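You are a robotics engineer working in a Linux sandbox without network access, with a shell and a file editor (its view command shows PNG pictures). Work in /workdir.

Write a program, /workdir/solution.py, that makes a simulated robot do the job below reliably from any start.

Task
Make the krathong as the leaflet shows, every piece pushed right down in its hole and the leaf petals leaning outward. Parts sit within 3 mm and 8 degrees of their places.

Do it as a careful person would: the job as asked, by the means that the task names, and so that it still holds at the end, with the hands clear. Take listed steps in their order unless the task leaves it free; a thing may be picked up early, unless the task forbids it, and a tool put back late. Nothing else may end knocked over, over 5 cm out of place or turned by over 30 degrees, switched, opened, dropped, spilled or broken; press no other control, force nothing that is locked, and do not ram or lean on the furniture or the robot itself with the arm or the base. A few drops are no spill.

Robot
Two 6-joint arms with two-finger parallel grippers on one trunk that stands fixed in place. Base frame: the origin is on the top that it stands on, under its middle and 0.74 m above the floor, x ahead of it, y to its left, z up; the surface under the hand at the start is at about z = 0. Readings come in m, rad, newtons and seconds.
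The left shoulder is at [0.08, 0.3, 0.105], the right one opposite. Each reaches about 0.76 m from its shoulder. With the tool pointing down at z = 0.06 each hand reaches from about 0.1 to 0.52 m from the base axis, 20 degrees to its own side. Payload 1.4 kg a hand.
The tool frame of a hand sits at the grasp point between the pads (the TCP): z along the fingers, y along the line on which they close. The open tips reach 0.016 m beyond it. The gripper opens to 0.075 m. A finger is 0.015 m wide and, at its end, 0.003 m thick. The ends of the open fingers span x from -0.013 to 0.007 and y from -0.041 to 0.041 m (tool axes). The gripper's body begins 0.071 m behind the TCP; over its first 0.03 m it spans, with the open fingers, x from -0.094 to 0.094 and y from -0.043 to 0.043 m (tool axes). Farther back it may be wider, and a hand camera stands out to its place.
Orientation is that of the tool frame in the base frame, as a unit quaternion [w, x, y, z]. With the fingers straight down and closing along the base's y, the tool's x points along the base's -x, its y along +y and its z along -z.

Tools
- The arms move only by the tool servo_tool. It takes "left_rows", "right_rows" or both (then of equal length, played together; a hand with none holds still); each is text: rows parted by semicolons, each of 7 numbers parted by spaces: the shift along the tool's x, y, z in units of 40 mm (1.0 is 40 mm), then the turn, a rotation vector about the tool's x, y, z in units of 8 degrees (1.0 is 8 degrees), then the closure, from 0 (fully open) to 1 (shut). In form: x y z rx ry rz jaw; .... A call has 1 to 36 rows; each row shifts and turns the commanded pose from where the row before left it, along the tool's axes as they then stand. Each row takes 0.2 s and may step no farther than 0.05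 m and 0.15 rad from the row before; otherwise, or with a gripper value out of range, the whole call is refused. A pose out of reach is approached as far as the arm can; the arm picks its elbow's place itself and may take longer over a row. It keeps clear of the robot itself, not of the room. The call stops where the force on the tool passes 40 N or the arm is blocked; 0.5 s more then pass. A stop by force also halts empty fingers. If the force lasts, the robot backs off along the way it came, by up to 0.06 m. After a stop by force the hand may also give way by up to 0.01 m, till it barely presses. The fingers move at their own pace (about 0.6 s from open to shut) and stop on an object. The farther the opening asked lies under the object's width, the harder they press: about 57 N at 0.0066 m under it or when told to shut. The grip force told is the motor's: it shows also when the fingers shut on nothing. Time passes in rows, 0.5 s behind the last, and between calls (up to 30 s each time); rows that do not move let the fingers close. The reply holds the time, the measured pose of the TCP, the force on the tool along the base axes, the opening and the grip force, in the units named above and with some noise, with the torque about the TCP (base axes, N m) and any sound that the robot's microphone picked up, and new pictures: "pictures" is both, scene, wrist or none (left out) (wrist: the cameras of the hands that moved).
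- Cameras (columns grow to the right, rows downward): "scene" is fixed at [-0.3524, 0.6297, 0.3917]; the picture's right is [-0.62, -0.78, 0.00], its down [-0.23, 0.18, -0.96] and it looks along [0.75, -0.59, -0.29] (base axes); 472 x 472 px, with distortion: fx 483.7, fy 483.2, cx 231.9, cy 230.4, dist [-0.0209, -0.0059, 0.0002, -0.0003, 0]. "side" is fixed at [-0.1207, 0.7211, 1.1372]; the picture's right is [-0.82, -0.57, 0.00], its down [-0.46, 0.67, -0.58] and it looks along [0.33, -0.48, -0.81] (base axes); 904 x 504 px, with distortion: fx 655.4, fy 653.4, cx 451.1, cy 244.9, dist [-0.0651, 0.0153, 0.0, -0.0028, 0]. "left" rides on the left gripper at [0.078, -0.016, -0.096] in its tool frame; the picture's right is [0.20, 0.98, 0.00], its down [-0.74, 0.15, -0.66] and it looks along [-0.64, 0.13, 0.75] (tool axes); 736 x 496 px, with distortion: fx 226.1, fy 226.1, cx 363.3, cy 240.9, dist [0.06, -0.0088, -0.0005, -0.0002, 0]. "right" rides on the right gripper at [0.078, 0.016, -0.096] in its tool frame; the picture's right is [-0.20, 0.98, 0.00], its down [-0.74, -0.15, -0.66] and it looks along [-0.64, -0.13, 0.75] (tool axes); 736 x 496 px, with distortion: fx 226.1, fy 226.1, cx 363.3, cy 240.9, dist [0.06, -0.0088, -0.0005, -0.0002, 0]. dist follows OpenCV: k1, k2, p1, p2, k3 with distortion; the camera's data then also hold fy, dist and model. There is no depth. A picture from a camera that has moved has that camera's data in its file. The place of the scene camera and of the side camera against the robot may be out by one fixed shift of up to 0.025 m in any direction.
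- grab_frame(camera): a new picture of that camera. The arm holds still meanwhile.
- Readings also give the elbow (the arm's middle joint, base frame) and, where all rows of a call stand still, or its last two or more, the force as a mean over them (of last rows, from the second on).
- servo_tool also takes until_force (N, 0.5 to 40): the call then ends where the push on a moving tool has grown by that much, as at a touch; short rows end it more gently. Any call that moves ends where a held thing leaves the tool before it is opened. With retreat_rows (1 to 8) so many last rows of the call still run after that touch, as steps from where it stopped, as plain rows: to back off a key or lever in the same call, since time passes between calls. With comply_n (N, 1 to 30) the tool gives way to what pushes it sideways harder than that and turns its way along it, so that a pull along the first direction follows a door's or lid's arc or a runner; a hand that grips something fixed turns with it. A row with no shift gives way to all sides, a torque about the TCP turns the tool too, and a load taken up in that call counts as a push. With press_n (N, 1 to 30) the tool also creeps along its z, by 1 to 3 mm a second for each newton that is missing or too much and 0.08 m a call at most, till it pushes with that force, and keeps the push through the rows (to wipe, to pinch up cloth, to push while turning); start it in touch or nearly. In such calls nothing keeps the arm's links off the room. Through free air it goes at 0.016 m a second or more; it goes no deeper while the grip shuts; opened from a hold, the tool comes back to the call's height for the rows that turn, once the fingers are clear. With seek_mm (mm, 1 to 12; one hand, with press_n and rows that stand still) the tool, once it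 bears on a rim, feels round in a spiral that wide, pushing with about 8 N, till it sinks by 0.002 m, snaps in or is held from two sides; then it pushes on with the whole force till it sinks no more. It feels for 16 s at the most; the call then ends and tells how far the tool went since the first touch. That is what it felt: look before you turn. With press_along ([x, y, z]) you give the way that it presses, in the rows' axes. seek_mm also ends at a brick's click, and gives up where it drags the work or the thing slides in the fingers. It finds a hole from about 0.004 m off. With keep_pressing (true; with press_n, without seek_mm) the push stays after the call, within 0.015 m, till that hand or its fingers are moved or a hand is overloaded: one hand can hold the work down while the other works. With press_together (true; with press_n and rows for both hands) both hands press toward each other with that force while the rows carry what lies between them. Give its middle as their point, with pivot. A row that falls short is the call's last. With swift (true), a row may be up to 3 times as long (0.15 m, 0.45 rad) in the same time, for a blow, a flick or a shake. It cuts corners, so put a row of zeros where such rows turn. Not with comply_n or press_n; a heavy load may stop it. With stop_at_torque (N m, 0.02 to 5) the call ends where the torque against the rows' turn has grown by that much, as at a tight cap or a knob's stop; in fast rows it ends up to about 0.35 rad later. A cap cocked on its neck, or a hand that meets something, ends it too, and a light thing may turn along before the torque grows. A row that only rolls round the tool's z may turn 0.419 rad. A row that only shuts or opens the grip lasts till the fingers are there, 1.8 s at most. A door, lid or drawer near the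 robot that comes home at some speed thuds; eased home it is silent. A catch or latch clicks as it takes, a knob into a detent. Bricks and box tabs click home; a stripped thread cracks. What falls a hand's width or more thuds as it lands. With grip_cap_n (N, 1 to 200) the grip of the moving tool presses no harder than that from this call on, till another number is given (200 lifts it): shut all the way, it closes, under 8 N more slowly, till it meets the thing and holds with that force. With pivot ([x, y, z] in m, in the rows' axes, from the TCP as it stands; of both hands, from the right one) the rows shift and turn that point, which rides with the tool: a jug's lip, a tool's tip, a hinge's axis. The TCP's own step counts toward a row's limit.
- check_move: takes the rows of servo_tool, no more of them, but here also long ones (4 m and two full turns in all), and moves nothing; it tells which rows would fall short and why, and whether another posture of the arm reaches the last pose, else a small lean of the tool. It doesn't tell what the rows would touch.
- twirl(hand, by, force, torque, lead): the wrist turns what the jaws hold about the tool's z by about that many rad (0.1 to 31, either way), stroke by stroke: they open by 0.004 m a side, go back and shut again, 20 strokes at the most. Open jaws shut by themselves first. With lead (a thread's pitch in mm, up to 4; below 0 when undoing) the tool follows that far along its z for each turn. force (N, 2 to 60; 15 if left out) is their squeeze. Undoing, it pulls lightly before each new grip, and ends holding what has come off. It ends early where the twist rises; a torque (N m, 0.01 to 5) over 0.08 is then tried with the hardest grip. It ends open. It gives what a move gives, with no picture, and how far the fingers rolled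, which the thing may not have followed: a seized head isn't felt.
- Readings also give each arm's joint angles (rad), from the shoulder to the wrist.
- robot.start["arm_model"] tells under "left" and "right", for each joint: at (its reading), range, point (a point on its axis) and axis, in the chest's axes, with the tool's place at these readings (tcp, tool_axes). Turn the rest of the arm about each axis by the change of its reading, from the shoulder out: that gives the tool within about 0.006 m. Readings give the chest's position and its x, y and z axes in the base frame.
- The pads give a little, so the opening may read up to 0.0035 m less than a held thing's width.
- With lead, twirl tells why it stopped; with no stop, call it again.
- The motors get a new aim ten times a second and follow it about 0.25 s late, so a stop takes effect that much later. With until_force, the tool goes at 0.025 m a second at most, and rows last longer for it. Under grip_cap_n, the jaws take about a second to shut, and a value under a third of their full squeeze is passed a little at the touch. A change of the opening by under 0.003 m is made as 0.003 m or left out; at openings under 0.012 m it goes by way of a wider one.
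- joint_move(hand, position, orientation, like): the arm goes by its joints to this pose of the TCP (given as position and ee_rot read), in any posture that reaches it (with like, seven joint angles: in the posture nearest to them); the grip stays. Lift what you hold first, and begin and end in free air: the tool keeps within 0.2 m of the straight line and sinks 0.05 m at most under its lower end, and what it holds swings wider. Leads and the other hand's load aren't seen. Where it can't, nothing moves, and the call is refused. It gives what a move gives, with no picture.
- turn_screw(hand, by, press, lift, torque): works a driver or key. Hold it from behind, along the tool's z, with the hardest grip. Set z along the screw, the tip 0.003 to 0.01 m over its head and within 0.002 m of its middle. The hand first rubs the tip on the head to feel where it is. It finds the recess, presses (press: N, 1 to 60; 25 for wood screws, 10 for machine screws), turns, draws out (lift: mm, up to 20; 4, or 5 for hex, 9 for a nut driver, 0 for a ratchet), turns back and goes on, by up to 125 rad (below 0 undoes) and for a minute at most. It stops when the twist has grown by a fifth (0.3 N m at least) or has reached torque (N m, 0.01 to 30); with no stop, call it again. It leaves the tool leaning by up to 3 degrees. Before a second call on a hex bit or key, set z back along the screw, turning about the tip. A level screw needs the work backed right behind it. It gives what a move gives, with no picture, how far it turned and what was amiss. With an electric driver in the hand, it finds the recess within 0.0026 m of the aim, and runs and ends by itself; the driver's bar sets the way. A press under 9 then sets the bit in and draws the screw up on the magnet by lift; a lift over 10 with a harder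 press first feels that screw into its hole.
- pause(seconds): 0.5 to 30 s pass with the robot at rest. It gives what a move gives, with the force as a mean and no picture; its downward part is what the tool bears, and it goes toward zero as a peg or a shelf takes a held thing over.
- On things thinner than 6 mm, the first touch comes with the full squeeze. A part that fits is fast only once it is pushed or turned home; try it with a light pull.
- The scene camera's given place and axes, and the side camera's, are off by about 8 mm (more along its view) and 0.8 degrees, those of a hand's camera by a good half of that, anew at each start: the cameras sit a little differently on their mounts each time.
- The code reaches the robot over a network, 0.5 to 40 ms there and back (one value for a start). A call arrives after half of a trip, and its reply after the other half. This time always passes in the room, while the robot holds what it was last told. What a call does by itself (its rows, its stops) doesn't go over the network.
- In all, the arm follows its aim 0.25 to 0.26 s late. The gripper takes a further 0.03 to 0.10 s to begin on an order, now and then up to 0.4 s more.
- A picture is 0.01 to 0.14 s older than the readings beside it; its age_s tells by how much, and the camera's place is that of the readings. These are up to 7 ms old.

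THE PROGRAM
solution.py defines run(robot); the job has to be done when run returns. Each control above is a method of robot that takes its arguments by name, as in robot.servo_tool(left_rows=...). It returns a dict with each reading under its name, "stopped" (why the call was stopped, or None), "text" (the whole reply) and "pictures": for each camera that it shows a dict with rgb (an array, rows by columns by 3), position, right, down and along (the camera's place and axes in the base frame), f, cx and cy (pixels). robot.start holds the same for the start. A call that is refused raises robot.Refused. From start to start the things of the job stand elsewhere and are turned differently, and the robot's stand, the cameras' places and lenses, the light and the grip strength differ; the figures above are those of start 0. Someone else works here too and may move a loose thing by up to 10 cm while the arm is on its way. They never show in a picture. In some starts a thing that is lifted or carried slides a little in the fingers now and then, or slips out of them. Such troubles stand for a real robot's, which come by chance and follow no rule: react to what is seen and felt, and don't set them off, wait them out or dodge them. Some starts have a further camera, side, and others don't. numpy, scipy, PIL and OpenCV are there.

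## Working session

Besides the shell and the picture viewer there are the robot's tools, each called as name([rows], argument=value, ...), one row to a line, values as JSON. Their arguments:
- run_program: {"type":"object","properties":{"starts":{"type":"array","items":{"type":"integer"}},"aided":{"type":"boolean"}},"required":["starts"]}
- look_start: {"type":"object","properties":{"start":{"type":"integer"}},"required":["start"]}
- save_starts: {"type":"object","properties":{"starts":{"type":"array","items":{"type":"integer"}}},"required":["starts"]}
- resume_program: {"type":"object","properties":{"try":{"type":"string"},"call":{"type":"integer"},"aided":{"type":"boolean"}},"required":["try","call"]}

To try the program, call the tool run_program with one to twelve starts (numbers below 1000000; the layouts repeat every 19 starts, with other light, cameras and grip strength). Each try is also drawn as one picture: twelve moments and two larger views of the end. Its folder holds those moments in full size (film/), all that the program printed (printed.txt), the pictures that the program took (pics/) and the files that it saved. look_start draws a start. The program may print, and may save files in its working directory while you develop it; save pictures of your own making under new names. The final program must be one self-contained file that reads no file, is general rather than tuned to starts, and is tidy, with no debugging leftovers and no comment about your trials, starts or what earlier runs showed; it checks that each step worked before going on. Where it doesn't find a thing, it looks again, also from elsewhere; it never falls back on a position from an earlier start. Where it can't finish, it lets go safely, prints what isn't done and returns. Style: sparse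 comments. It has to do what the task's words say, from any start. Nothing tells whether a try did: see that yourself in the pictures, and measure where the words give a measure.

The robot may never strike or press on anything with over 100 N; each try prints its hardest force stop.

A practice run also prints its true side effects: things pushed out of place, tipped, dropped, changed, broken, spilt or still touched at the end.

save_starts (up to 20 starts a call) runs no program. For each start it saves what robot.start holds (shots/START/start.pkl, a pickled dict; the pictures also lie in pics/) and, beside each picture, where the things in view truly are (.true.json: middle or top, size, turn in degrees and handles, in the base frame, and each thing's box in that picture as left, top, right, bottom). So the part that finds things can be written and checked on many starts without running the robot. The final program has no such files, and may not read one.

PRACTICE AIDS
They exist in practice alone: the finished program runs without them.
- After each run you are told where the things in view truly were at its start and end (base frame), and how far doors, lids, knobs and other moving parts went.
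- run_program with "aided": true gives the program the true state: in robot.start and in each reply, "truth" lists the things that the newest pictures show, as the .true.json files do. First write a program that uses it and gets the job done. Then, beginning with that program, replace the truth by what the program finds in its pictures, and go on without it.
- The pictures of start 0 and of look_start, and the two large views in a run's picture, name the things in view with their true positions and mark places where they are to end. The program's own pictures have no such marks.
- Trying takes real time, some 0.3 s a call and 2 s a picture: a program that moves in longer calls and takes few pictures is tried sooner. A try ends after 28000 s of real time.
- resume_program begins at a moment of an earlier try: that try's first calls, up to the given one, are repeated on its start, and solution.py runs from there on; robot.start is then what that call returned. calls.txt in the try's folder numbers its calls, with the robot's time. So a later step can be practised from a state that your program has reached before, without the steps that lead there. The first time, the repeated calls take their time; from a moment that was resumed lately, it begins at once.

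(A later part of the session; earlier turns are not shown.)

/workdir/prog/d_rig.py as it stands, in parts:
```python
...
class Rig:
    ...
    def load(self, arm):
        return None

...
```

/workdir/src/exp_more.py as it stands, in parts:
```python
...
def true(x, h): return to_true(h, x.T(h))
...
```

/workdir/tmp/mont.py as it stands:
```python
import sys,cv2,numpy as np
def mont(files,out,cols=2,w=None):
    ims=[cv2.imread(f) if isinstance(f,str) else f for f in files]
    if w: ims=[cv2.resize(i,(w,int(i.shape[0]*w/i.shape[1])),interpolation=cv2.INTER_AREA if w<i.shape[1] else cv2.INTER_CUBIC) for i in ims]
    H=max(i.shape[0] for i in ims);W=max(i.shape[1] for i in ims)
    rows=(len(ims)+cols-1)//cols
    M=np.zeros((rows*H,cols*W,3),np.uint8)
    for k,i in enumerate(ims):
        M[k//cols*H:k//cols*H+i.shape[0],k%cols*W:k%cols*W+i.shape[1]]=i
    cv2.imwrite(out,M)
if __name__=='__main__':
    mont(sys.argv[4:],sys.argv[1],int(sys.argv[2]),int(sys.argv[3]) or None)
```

```bash
cd /workdir; cat prog/c_model.py prog/d_rig.py
```

```text
# ---------------------------------------------------------------- the gripper and the things of the job

# Cuts through a finger: z, x of its back, and y of its inner and outer face beyond half the opening.
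FINGER = MM * np.array([[16, -4, 0, 3], [13, -8, 0, 3.5], [1, -17, 0.5, 5.5], [-8, -24, 1, 7.5], [-20, -33, 1.6, 11],
                        [-38, -53, 2.6, 17], [-54, -82, 3.5, 24], [-61, -94, 4, 24], [-70, -94, 4, 24]])
FINGER_FRONT = 6.5 * MM


@functools.lru_cache(None)
def gripper_at(half):
    solids = [Solid(box((-0.094, -0.045, -0.085), (0.005, 0.045, -0.07)))]
    for s in (-1, 1):
        for cuts in (FINGER[:4], FINGER[3:6], FINGER[5:]):
            solids.append(Solid([[x, s * (half + y), z] for z, back, *faces in cuts
                                 for x in (back, FINGER_FRONT) for y in faces]))
    return Shape(solids)


def gripper(width):
    return gripper_at(round(width / 2, 4))


def finger_balls():
    balls, z = [], FINGER[0, 0] - 1.6 * MM
    while z > FINGER[-1, 0]:
        back, inner, outer = (np.interp(-z, -FINGER[:, 0], FINGER[:, k]) for k in (1, 2, 3))
        r = (outer - inner) / 2
        xs = np.linspace(back + r, FINGER_FRONT - r, int((FINGER_FRONT - back - 2 * r) / (1.5 * r + MM)) + 2)
        balls += [[x, inner + r, z, r + 0.05 * max(0, 5 * MM - z)] for x in xs]
        z -= 1.4 * r + 0.7 * MM
    return np.array(balls)


FINGER_BALLS = finger_balls()
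HAND_BALLS = MM * np.array([[x, y, -80, 21] for x in (-82, -56, -32, -7) for y in (-34, -11, 11, 34)]
                           + [[-44, 0, z, 40] for z in (-112, -140, -170)]
                           + [[x, -x / 5, -100, 13] for x in (5, 20, 35, 50, 65)] + [[88, -18, -106, 27]])

BASE_TOP, BASE_RADIUS = 40 * MM, 92 * MM


def circle_of(kind, radius, count, start=0.0):
    angles = start + 2 * np.pi * np.arange(count) / count
    return [(kind, pose(turn(EZ, a - np.pi / 2), radius * polar(a))) for a in angles]


# A hole's frame lies in the base's top, with its y pointing outward.
HOLES = (circle_of('marigold', 49 * MM, 3, np.pi / 3) + circle_of('amaranth', 54 * MM, 3)
         + circle_of('petal', 81 * MM, 9) + circle_of('candle', 0, 1) + circle_of('incense', 27 * MM, 3))
MOUTHS = {'marigold': ring(3.5 * MM, n=10), 'amaranth': ring(2.85 * MM, n=8), 'candle': ring(6.25 * MM),
          'incense': ring(2.15 * MM, n=8),
          'petal': MM * np.array([[10.25, -2.35, 0], [10.25, 2.35, 0], [-10.25, 2.35, 0], [-10.25, -2.35, 0]])}


@functools.lru_cache(None)
def base_shape(filled=()):
    marks = [(apply(T, MOUTHS[kind]), EZ, 'dark') for k, (kind, T) in enumerate(HOLES) if k not in filled]
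    return Shape([Solid(lathe([(BASE_RADIUS, -BASE_TOP), (BASE_RADIUS, 0)], 36))], marks)


# ---------------------------------------------------------------- the arms

OPEN = 75 * MM
ROOM, FAR = 10 * MM, 35 * MM
PARK = np.array([-0.25, -0.3, 1.6, 1.3, 1.57, 0])
# What the readings may be out by: joint zeros, the foot's pose, the camera's pose on the hand, and sag.
ERROR_SPREAD = np.r_[DEG * np.array([1, 1, 1, 4, 4, 2]), [12 * MM] * 3, [DEG] * 3, [6 * MM] * 3, [0.5 * DEG] * 3,
                     [0.3 * DEG] * 4]


class Arm:
    def __init__(self, hand, start):
        self.hand, self.error, self.held = hand, np.zeros(len(ERROR_SPREAD)), None
        self.gains = np.ones(3, np.float32)
        self.read(start)
        self.aim, self.asked = self.q, OPEN
        picture = start['pictures'][hand]
        self.lens = Lens(picture)
        self.given_mount = inv(fk(hand, self.q)) @ pose(frame(picture['along'], picture['right']), picture['position'])

    def read(self, reply):
        angles = np.delete(reply[self.hand + '_joint angles'], 2)
        finer = ik(self.hand, pose(fk(self.hand, angles)[:3, :3], reply[self.hand + '_position']))
        self.q = finer if np.abs(finer - angles).max() < 0.01 else angles
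        self.width, self.squeeze = reply[self.hand + '_grip_width'], reply[self.hand + '_gripper_force']

    def offsets(self, q, error):
        fore = q[..., 1] + q[..., 2] - np.pi / 2
        sag = np.zeros(np.shape(q))
        sag[..., 1] = error[18] * np.sin(q[..., 1]) + error[19] * np.cos(fore)
        sag[..., 2] = error[20] * np.cos(fore)
        sag[..., 3] = error[21] * np.cos(fore + q[..., 3])
        return error[:6] + sag

    def stand(self, error):
        return pose(p=foot(self.hand)) @ twist(error[6:12]) @ pose(p=-foot(self.hand))

    def mount(self, error=None):
        return self.given_mount @ twist((self.error if error is None else error)[12:18])

    def tool(self, q=None, error=None):
        """Where the tool truly is at these readings."""
        q, error = self.q if q is None else q, self.error if error is None else error
        return self.stand(error) @ fk(self.hand, q + self.offsets(q, error))

    def joints(self, T):
        """The readings at which the tool truly is at these poses."""
        q = ik(self.hand, inv(self.stand(self.error)) @ T)
        return q - self.offsets(q - self.error[:6], self.error)

    def hand_balls(self, width, load=None):
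        fingers = FINGER_BALLS + [0, width / 2, 0, 0]
        balls = [fingers, fingers * [1, -1, 1, 1], HAND_BALLS * [1, SIDE[self.hand], 1, 1]]
        return np.vstack(balls + ([] if load is None else [load]))

    def balls(self, q, width, load=None):
        """Centres and radii of balls that fill the arm: the links first, then the hand and its load."""
        stand, local = self.stand(self.error), self.hand_balls(width, load)
        tool, points = chain(self.hand, q + self.offsets(q, self.error))
        up = np.cross(points[:, 4] - points[:, 3], np.cross(EZ, points[:, 0] - foot(self.hand)))
        links = np.concatenate([LINK_BLEND @ points, (points[:, 4] + 0.055 * unit(up))[:, None]], 1)
        centres = np.concatenate([links, apply(tool, local[:, :3])], 1)
        return apply(stand, centres), np.r_[LINK_RADII, local[:, 3]]


def link_balls():
    ends = np.eye(5)
    blend = [(1 - s) * ends[a] + s * ends[a + 1] for a, count in enumerate((6, 2, 5, 2)) for s in np.arange(count) / count]
    return np.array(blend + [ends[4]]), MM * np.array([60] + [48] * 5 + [55] * 2 + [45] * 5 + [52] * 3 + [48])


LINK_BLEND, LINK_RADII = link_balls()
LINKS = len(LINK_RADII)


class Balls:
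    """An arm as an obstacle."""

    def __init__(self, centres, radii):
        self.centres, self.radii = centres, radii
        self.points = np.vstack([centres - radii[:, None], centres + radii[:, None]])

    def distance(self, P):
        return (cdist(P, self.centres) - self.radii).min(1)


def gaps(centres, radii, things):
    """The gap between each ball and the nearest thing or the table, up to FAR."""
    flat, r = centres.reshape(-1, 3), np.broadcast_to(radii, centres.shape[:-1]).ravel()
    out = np.minimum(flat[:, 2] - r, FAR)
    low = np.flatnonzero(flat[:, 2] - r < 0.15 + FAR)
    for thing in things:
        T = thing.T
        corners = apply(T, thing.shape.points)
        a, b = corners.min(0), corners.max(0)
        near = low if b[2] < 0.15 else np.arange(len(flat))
        for k in (1, 0, 2):
            near = near[np.abs(flat[near, k] - (a[k] + b[k]) / 2) - r[near] < (b[k] - a[k]) / 2 + FAR]
        if len(near):
            out[near] = np.minimum(out[near], thing.shape.distance(apply(inv(T), flat[near])) - r[near])
    return out.reshape(centres.shape[:-1])


def rod_distance(P, a, b):
    t = (((P - a) * (b - a)).sum(-1) / ((b - a) ** 2).sum(-1)).clip(0, 1)
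    return norm(P - a - t[..., None] * (b - a))


class Rig:
    """Moves the arms round what is known to be on the table."""

    def __init__(self, robot):
        self.robot = robot
        self.left, self.right = Arm('left', robot.start), Arm('right', robot.start)
        self.arms = (self.left, self.right)

    def other(self, arm):
        return self.right if arm is self.left else self.left

    def obstacles(self):
        raise NotImplementedError

    def load(self, arm):
        return None

    def as_obstacle(self, arm, q=None, width=None):
        centres, radii = arm.balls((arm.q if q is None else q)[None], arm.width if width is None else width,
                                   self.load(arm))
        return Thing(Balls(centres[0], radii))

    def room(self, arm, q, width, things, load=None, each=False):
        """The least gap between the arm, in each of these postures, and the things or the robot's own stand."""
        centres, radii = arm.balls(q, width, load)
        out = gaps(centres[:, 2:], radii[2:], things)
        hand, r = centres[:, LINKS:], radii[LINKS:]
        own = np.minimum(rod_distance(hand, foot(arm.hand), foot(arm.hand) + SHOULDER_Z * EZ) - 0.042,
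                         rod_distance(hand, centres[:, :1], centres[:, 6:7]) - 0.045)
        out = np.minimum(out[:, LINKS - 2:], np.minimum(own - r, out[:, :LINKS - 2].min(1, keepdims=True)))
        return out if each else out.min(1)

    def rows(self, arm, path, width):
        T = fk(arm.hand, np.vstack([arm.aim, path]))
        steps = untwist(inv(T[:-1]) @ T[1:]) / np.repeat([40 * MM, 8 * DEG], 3)
        return ';'.join(' '.join('%.6f' % v for v in [*step, 1 - width / OPEN]) for step in steps)

    def play(self, arm, path, **options):
        for k in range(0, len(path), 36):
            part = np.array(path[k:k + 36])
            reply = self.robot.servo_tool(**{arm.hand + '_rows': self.rows(arm, part, arm.asked)}, **options)
            for each in self.arms:
                each.read(reply)
            trouble = reply['stopped'] or next((v for key, v in reply.items() if 'out of reach' in key), None)
            arm.aim = arm.q if trouble else part[-1]
            if trouble:
                raise Setback(trouble)

    def grip(self, arm, width, **options):
        arm.asked = width
        self.play(arm, [arm.aim], **options)

    def slide(self, arm, T, step=8 * MM):
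        """Takes the aim along a straight line, bent only where a joint would pass its limit."""
        path = arm.joints(straight(arm.tool(arm.aim), T, step))
        if slack(path).min() < -0.15:
            raise Setback('out of reach')
        self.play(arm, path.clip(Q_LOW, Q_HIGH))

    def raised(self, arm, q, rise):
        """A posture with the tool higher by so much, leaning outward as far as it has to."""
        T = arm.tool(q)
        axis = unit(np.cross(T[:3, 3] - foot(arm.hand), EZ))
        options = arm.joints(pose(turn(axis, DEG * np.arange(0, 60, 2)) @ T[:3, :3], T[:3, 3] + rise * EZ))
        fine = slack(options) > 0.01
        return options[np.argmax(fine)] if fine.any() else q

    def trace(self, arm, stops, width, things):
        """Postures at short steps through the stops, the way covered, and the room at each."""
        path = [stops[0][None]]
        for a, b in zip(stops, stops[1:]):
            n = int(np.abs(b - a) @ [0.45, 0.45, 0.35, 0.25, 0.2, 0.12] / (9 * MM)) + 1
            path.append(a + (b - a) * np.arange(1, n + 1)[:, None] / n)
        path = np.vstack(path)
        T = fk(arm.hand, path)
        far, wide = gap(T[:-1], T[1:])
        way = np.r_[0, np.cumsum(np.maximum(far, 0.3 * wide))]
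        return path, way, self.room(arm, path, width, things, self.load(arm))

    def route(self, arm, goal, things):
        """Rows to the goal that keep clear of the things; short ones where it is tight."""
        start, width = arm.aim, max(arm.asked, arm.width)
        ends = np.minimum(self.room(arm, np.array([start, goal]), width, things, self.load(arm)), ROOM) - 1.5 * MM
        best = None
        for attempt in range(70):
            rises = RNG.uniform(0.01, 0.07 if attempt < 8 else 0.2, 2)
            stops = [self.raised(arm, q, rise) for q, rise in zip((start, goal), rises)] if attempt else []
            if attempt > 20:
                middle = (stops[0] + stops[1]) / 2 + RNG.normal([0, -0.3, 0, 0, 0, 0], 0.3)
                stops.insert(1, middle.clip(Q_LOW + 0.02, Q_HIGH - 0.02))
            path, way, room = self.trace(arm, [start, *stops, goal], width, things)
            need = np.minimum(ROOM, np.minimum(ends[0] + 0.1 * way, ends[1] + 0.1 * (way[-1] - way)))
            if (room >= need).all():
                best = path, way, room
                break
        if best is None:
            return None
        path, way, room = best
        pace = np.minimum(1.1 * ndimage.minimum_filter1d(room, 5), 12 * MM + 0.6 * (way[-1] - way)).clip(8 * MM, 38 * MM)
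        ticks = np.r_[0, np.cumsum(np.diff(way) / pace[1:])]
        at = np.linspace(0, ticks[-1], int(ticks[-1]) + 2)[1:]
        return np.stack([np.interp(at, ticks, angles) for angles in path.T], -1)

    def travel(self, arm, goal, things=None):
        other = self.other(arm)
        things = self.obstacles() if things is None else things
        path = self.route(arm, goal, things + [self.as_obstacle(other)])
        if path is None:
            raise Setback('no clear way for the %s arm' % arm.hand)
        self.play(arm, path)

    def look(self, arm):
        other = self.other(arm)
        rgb = self.robot.grab_frame(camera=arm.hand)['pictures'][arm.hand]['rgb']
        points = chain(other.hand, other.q + other.offsets(other.q, other.error))[1]
        cube = 0.04 * BEVELS
        links = [Solid(np.vstack([a + cube, b + cube])) for a, b in zip(points, points[1:])]
        motor = Shape([Solid(lathe([(0.033, -0.08), (0.033, -0.2)], 8) - CRANK * EX),
                       Solid(box((0, -0.034, -0.122), (0.104, 0.01, -0.09)) * [1, SIDE[other.hand], 1])])
        return View(arm, rgb, [Thing(Shape(links), other.stand(other.error)), Thing(motor, other.tool()),
                               Thing(gripper(other.width), other.tool())])

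    def viewpoints(self, arm, targets, distance, elevation, count=3000, wide=0.9):
        """Clear postures from which the hand's camera has one of the targets in its picture."""
        targets = np.atleast_2d(targets)[RNG.integers(len(np.atleast_2d(targets)), size=count)]
        out = polar(RNG.uniform(-np.pi, np.pi, count), DEG * RNG.uniform(*elevation, count))
        spot = np.c_[RNG.uniform(-wide, wide, count), RNG.uniform(-0.7, 0.1, count), np.ones(count)]
        R = frame(-out, RNG.normal(size=(count, 3))) @ frame(spot, EY).swapaxes(-1, -2)
        q = arm.joints(pose(R, targets + RNG.uniform(*distance, count)[:, None] * out) @ inv(arm.mount()))
        q = q[slack(q) > 0.04][:400]
        if not len(q):
            return q
        things = self.obstacles() + [self.as_obstacle(self.other(arm))]
        return q[self.room(arm, q, arm.asked, things, self.load(arm)) > ROOM + 2 * MM]

    def in_sight(self, arm, q, points, margin=15):
        """Which points the camera has in its picture, past its own fingers, in each posture."""
        local = apply(inv(arm.tool(q)), points)
        mount = arm.mount()
        seen = arm.lens.covers(apply(inv(mount), local), margin)
        seen[seen] = ~gripper(arm.asked).crossed(mount[:3, 3], local[seen], 3 * MM)
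        return seen
```

```bash
cd /workdir; cat tmp/t_base.py; cat tmp/util.py; cat tmp/t_cal2.py | head -70; cat src/cal0.py; ls build runs; ls shots/3 shots/3/pics
```

```text
exec(open('src/kin.py').read());exec(open('src/cam.py').read());exec(open('src/exp_base.py').read());exec(open('tmp/util.py').read())
def pattern(Rs=.080,Ra=.053,Rm=.049,Ri=.026):
    P=[np.zeros(3)]+[Ri*polar(k*2*np.pi/3) for k in range(3)]+[Ra*polar(k*2*np.pi/3) for k in range(3)]+[Rm*polar((k+.5)*2*np.pi/3) for k in range(3)]+[Rs*polar(k*2*np.pi/9) for k in range(9)]
    return np.array(P)
AREA=np.array([120]+[16]*3+[28]*3+[40]*3+[100]*9)
def blobs(P,lens,C,half=.16,res=.0005):
    g=np.arange(-half,half,res);X_,Y_=np.meshgrid(g,g)
    W=np.stack([X_,Y_,0*X_],-1)
    im=sample(P['rgb'].astype(np.float32),lens.project(apply(inv(C),W)))
    v=im[...,:2].mean(-1)
    k=cv2.getStructuringElement(cv2.MORPH_ELLIPSE,(35,35))
    bg=cv2.morphologyEx(cv2.GaussianBlur(v,(0,0),2),cv2.MORPH_CLOSE,k)
    m=(v<.68*bg).astype(np.uint8)
    n,lab,st,ce=cv2.connectedComponentsWithStats(m)
    out=[]
    for i in range(1,n):
        a=st[i,4]*res*res*1e6
        if not 4<a<260: continue
        x,y,w,h=st[i,:4];sl=np.s_[max(y-8,0):y+h+8,max(x-8,0):x+w+8]
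        b=(lab[sl]==i).astype(np.uint8);ring=(cv2.dilate(b,np.ones((11,11)))-cv2.dilate(b,np.ones((5,5))))>0
        c=np.median(im[sl][ring],0)
        if not(.88<c[1]/c[0]<1.1 and .55<c[2]/c[1]<.93) or np.percentile(v[sl][ring],5)<.65*c[:2].mean(): continue
        out.append([*(ce[i]*res-half),a])
    return np.array(out).reshape(-1,3)
def pnp(lens,pts,uv,C):
    def f(x): return (lens.project(apply(inv(C@twist(x)),pts))-uv).ravel()
    r=optimize.least_squares(f,np.zeros(6),loss='soft_l1',f_scale=.5,x_scale=[.01]*3+[.05]*3)
    return C@twist(r.x),r.fun.reshape(-1,2)
def register(P,B0,pat):
    lens=Lens(P);C=inv(B0)@cam_pose(P)
    b=blobs(P,lens,C);z=b[:,0]+1j*b[:,1];pz=pat[:,0]+1j*pat[:,1];best=(0,)
    for i in np.where(b[:,2]>50)[0]:
        for s in np.arange(.8,1.4,.03):
            for a in np.radians(np.arange(-20,20,2)):
                d=np.abs((z[i]+s*np.exp(1j*a)*pz)[:,None]-z)
                d=d+(np.abs(np.log(b[:,2]/s/s/AREA[:,None]))>.9)
                sc=np.exp(-(d.min(1)/.005)**2).sum()
                if sc>best[0]: best=(sc,d)
    d=best[1];ok=d.min(1)<.008;j=d.argmin(1)
    for it in range(3):
        uv=lens.project(apply(inv(C),np.c_[b[j[ok],:2],np.zeros(ok.sum())]))
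        C,res=pnp(lens,pat[ok],uv,C);idx=np.where(ok)[0]
        if it==2: break
        b=blobs(P,lens,C,.11,.0004);d=np.linalg.norm(pat[:,None,:2]-b[:,:2],axis=-1)+(np.abs(np.log(b[:,2]/AREA[:,None]))>.7);ok=d.min(1)<.003;j=d.argmin(1)
    return C,idx,uv,res
if __name__=='__main__':
    n=int(sys.argv[1]);L=load(n);out=[]
    t=[t for t in L[0]['truth'] if 'base' in t['name']][0]
    B0=pose(rot(np.radians(t['yaw']+90)*EZ),np.array(t['centre'])+[0,0,.02])
    for i,P in enumerate(L):
        if P['tag']!='base': continue
        try: C,idx,uv,res=register(P,B0,pattern())
        except Exception as e: print(i,'fail',e);continue
        D=inv(cam_pose(P))@B0@C
        if i%4==0: print(i,P['cam'],len(idx),'%.2f'%res.std(),(D[:3,3]*1e3).round(1),np.degrees(rotvec(D)).round(2))
        if len(idx)>=9 and res.std()<.6: out.append(dict(i=i,h=P['cam'],C=C,idx=idx,uv=uv,T=read_pose(P['r'],P['cam']),q=np.delete(P['r'][P['cam']+'_joint angles'],2),cam=cam_pose(P),lens=Lens(P).__dict__,cmd=P['cmd'][P['cam']]))
    print(len(out));pickle.dump((B0,out),open(f'tmp/reg{n}.pkl','wb'))
import pickle,cv2,numpy as np,sys,glob
sys.path.insert(0,'/workdir/tmp')
from mont import mont
np.set_printoptions(precision=4,suppress=True,linewidth=160)
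def load(n):
    f=glob.glob(f'/workdir/runs/{n:03d}_*/log.pkl')[0]
    L=pickle.load(open(f,'rb'))
    for P in L:
        if 'png' in P: P['bgr']=cv2.imdecode(P['png'],1);P['rgb']=P['bgr'][...,::-1]
    return L
def up(i): return cv2.rotate(i,cv2.ROTATE_180)
def overlay(view,targets,t,half=.055,n=440,gamma=.7):
    C=view.camera();d=np.asarray(t)-C[:3,3];R=frame(d,np.cross(d,EZ+[1e-3,0,0]));g=np.linspace(-half,half,n);X_,Y_=np.meshgrid(g,g)
    W=np.asarray(t)+X_[...,None]*R[:,0]+Y_[...,None]*R[:,1]
    im=cv2.remap(np.ascontiguousarray(view.rgb[...,::-1]).astype(np.float32),view.pixel(W).astype(np.float32),None,cv2.INTER_CUBIC)
    im=(255*(im.clip(0,255)/255.)**gamma).astype(np.uint8);ff=np.linalg.norm(d)*(n-1)/2/half
    for tg in targets:
        m=tg.match(view,2)
        if m is None: continue
        p=(apply(tg.node.world(),m.P)-C[:3,3])@R;uv=p[:,:2]/p[:,2:]*ff+(n-1)/2
        for u,w,e in zip(uv,m.weight,m.miss):
            if np.abs(u).max()<3000: cv2.circle(im,(int(round(u[0]*16)),int(round(u[1]*16))),20,(255,255,0) if w>.3 and abs(e)<1 else (0,0,255),-1,cv2.LINE_AA,4)
    return im
__name__='x'
exec(open('tmp/t_base.py').read())
n=int(sys.argv[1]);B0,obs=pickle.load(open(f'tmp/reg{n}.pkl','rb'))
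lens=Lens.__new__(Lens);lens.__dict__=obs[0]['lens']
def torque(h,q):
    T,p,a=chain(h,q)
    coms=[(p[1]+p[2])/2,(p[2]+p[3])/2,(p[3]+p[4])/2,p[4]+T[:3,2]*.02,apply(T,[-.04,0,-.095])]
    ms=[1.3,1.0,.45,.4,.7];first=[1,2,3,4,5]
    return np.array([sum(np.dot(a[j],np.cross(c-p[j],[0,0,-9.81*m])) for c,m,f in zip(coms,ms,first) if f>=j) for j in range(6)])
prev={}
for o in obs:
    o['q']=ik(o['h'],o['T']);o['tau']=torque(o['h'],o['q']);o['M']=inv(o['T'])@o['cam'];o['dq']=ik(o['h'],o['cmd'])-o['q']
    o['dir']=np.sign(o['q']-prev.get(o['h'],o['q']));prev[o['h']]=o['q']
def fit(terms,verbose=True,free=None):
    names='off mount flex play foot gain fric sin cos dir len noise sin2 cos2 tilt'.split()
    prior=dict(off=[.05]*6,mount=[.01]*3+[.02]*3,flex=[.02]*6,play=[.02]*6,foot=[.01]*3+[.03]*3,gain=[.03]*6,fric=[.01]*6,sin=[.03]*6,cos=[.03]*6,dir=[.01]*6,len=[.003]*6,sin2=[.03]*6,cos2=[.03]*6,tilt=[.02]*6)
    sig=np.r_[[.002,.002,.0005,.02],[.005]*4,np.concatenate([prior[t] for t in terms]*2)]
    n0=len(sig)
    if free is not None: sig=np.r_[sig,np.tile(free,len(obs))]
    def unpack(x):
        d={};k=8
        for h in HANDS:
            d[h]={t:np.zeros(6) for t in names}
            for t in terms: d[h][t]=x[k:k+6];k+=6
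        return d
    def cam(o,e,extra=0):
        q=o['q'];q=q+extra+e['off']+e['flex']*o['tau']+e['play']*np.tanh(o['tau']/.05)+e['gain']*(q-[.8,.2,1.5,1.1,1.57,0])+e['fric']*np.tanh(o['dq']/.002)+e['sin']*np.sin(q)+e['cos']*np.cos(q)+e['dir']*o['dir']+e['sin2']*np.sin(2*q)+e['cos2']*np.cos(2*q)
        F=pose(p=foot(o['h']));T,p,a=chain(o['h'],q)
        l=e['len'];T=shifted(T,unit(p[2]-p[1])*l[0]+unit(p[3]-p[2])*l[1]+unit(p[4]-p[3])*l[2]+a[1]*l[3]+a[4]*l[4]+unit((p[1]-p[0])*[1,1,0])*l[5])
        return F@twist(e['foot'])@inv(F)@T@o['M']@twist(e['mount'])
    def f(x):
        d=unpack(x);B=B0@twist(np.r_[x[:3],0,0,x[3]]);pat=pattern(*(np.array([.080,.053,.049,.026])+x[4:8]))
        return np.concatenate([(lens.project(apply(inv(cam(o,d[o['h']],0 if free is None else x[n0+6*k:n0+6*k+6]))@B,pat[o['idx']]))-o['uv']).ravel() for k,o in enumerate(obs)]+[x/sig*.2])
    r=optimize.least_squares(f,sig*0,x_scale=sig,max_nfev=8);x=r.x;d=unpack(x)
    print(terms,'rms px %.3f'%r.fun[:-len(x)].std(),'base',x[:4],'pat',np.array([.080,.053,.049,.026])+x[4:8])
    if verbose:
        for h in HANDS:
            for t in terms: print('  ',h,t,np.degrees(d[h][t]).round(2) if t not in('mount','foot','len') else np.r_[d[h][t][:3]*1e3,np.degrees(d[h][t][3:]) if t!='len' else d[h][t][3:]*1e3].round(2))
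    return x[n0:].reshape(-1,6)
if len(sys.argv)==2:
    b=['off','mount','foot']
    fit(b,1)
    for t in (['len'],['dir'],['gain'],['sin','cos'],['flex'],['play'],['sin2','cos2']): fit(b+t,0)
    e=np.degrees(fit(b,1,[.005]*6))
    import PIL.Image
    im=np.full((4*220,6*300,3),255,np.uint8)
    for r,h in enumerate(HANDS):
        k=[i for i,o in enumerate(obs) if o['h']==h]
        for j in range(6):
            for rr,key in enumerate(('q','tau')):
                v=np.array([obs[i][key][j] for i in k]);u=(v-v.min())/(np.ptp(v)+1e-9)
                cv2.putText(im,f'{h} j{j+1} {key} {v.min():.2f}..{v.max():.2f}',(j*300+5,(r*2+rr)*220+15),0,.5,(0,0,0))
                cv2.rectangle(im,(j*300,(r*2+rr)*220),(j*300+300,(r*2+rr)*220+220),(0,0,0))
                for a,i in zip(u,k): cv2.circle(im,(int(j*300+20+260*a),int((r*2+rr)*220+110-e[i,j]*100)),3,(255,0,0) if obs[i]['dir'][j]>0 else (0,0,255),-1)
    cv2.imwrite('tmp/m.png',im)
CAL = {'left': ([-0.71,0.65,0.32,2.74,-3.89,0.65],[-1.11,1.6,0.12,0.16,0.15,0.04],[11.66,6.78,-1.88,0.56,-0.79,0.26]),
       'right': ([-0.11,0.22,0.44,1.49,-1.92,-0.97],[-1.72,1.6,-10.89,0.12,0.36,0.16],[8.16,-5.94,0.28,-0.77,-0.68,-0.04])}
def tw(v): return twist(np.r_[np.array(v[:3]) * 1e-3, np.radians(v[3:])])
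def FT(h): return pose(p=foot(h)) @ tw(CAL[h][2]) @ pose(p=-foot(h))
def to_cmd(h, T): return fk(h, ik(h, inv(FT(h)) @ T) - np.radians(CAL[h][0]))
def to_true(h, T): return FT(h) @ fk(h, ik(h, T) + np.radians(CAL[h][0]))
DOWN = np.diag([-1., 1, -1])
build:

runs:
002_start0
003_start0
004_start0
005_start0
006_start0
007_start0
008_start0
009_start0
010_start0
011_start0
012_start0
013_start0
014_start0
015_start0
016_start0
shots/3:
pics
start.pkl

shots/3/pics:
000_left.json
000_left.png
000_left.true.json
000_right.json
000_right.png
000_right.true.json
000_scene.json
000_scene.png
000_scene.true.json
000_side.json
000_side.png
000_side.true.json
```

View /workdir/start0/pics/000_side.png

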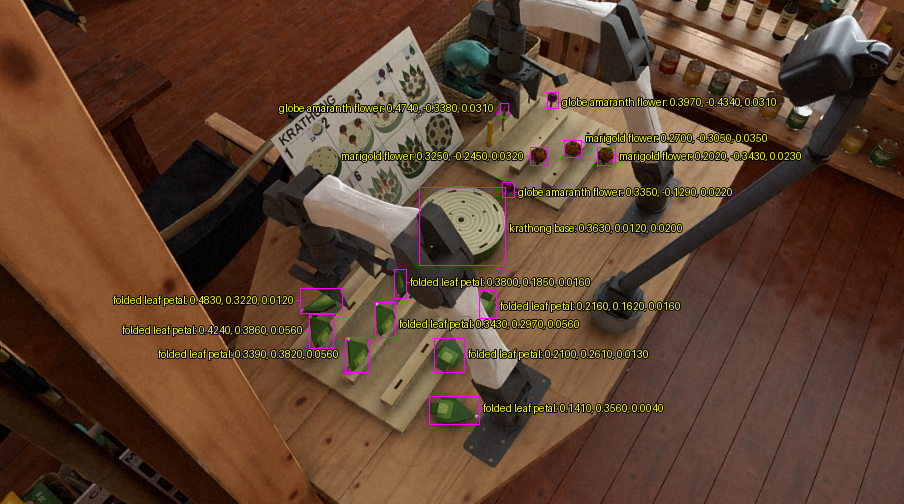

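View /workdir/start0/pics/000_scene.png

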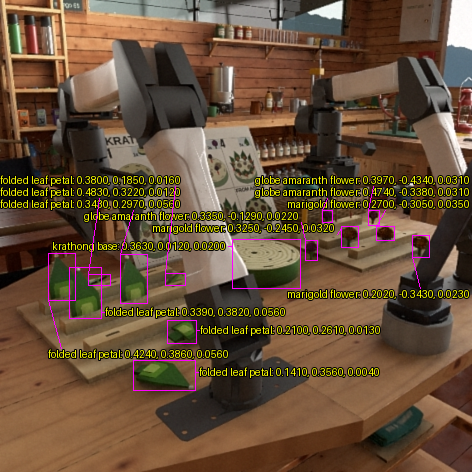

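```bash
cd /workdir; df -h . | tail -1; ls runs/009_start0 runs/009_start0/pics | head -30; head -5 runs/009_start0/calls.txt | cut -c1-200; python3 - <<'E'
import json,glob,numpy as np,collections
A=collections.defaultdict(list);S=collections.defaultdict(set)
for n in range(19):
    seen=set()
    for f in glob.glob(f'shots/{n}/pics/*.true.json'):
        d=json.load(open(f))
        d=d if isinstance(d,list) else d['things'] if 'things' in d else d
        for t in d:
            A[t['name']].append(t['centre']);S[t['name']].add(tuple(t['size']))
print(d[0])
for k,v in A.items(): print(k,np.min(v,0),np.max(v,0),list(S[k])[:4])
E
```

```text
/dev/vda        252G  1.7G   80G   3% /
runs/009_start0:
calls.txt
film
film.png
log.pkl
pics
printed.txt
solution.py

runs/009_start0/pics:
000_left.json
000_left.png
000_right.json
000_right.png
000_scene.json
000_scene.png
000_side.json
000_side.png
008_right.json
008_right.png
011_right.json
011_right.png
014_right.json
014_right.png
023_left.json
023_left.png
024_right.json
024_right.png
030_left.json
030_left.png
1 1.8 s servo_tool
2 3.5 s servo_tool
3 6.6 s servo_tool
4 8.6 s servo_tool
5 9.5 s servo_tool
{'name': 'krathong base', 'centre': [0.312, -0.06, 0.02], 'size': [0.183, 0.186, 0.04], 'yaw': -89.0, 'tilt': 0, 'foot_top_z': [0.0, 0.04], 'box': [-32, -27, -22, 45]}
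krathong base [ 0.232 -0.129  0.02 ] [0.363 0.081 0.02 ] [(0.183, 0.186, 0.04)]
marigold flower [ 0.114 -0.661  0.014] [ 0.472 -0.114  0.035] [(0.037, 0.037, 0.045)]
globe amaranth flower [ 0.242 -0.652  0.01 ] [ 0.48  -0.016  0.033] [(0.025, 0.025, 0.043)]
folded leaf petal [ 0.131 -0.004  0.004] [0.518 0.549 0.056] [(0.047, 0.025, 0.087)]
```

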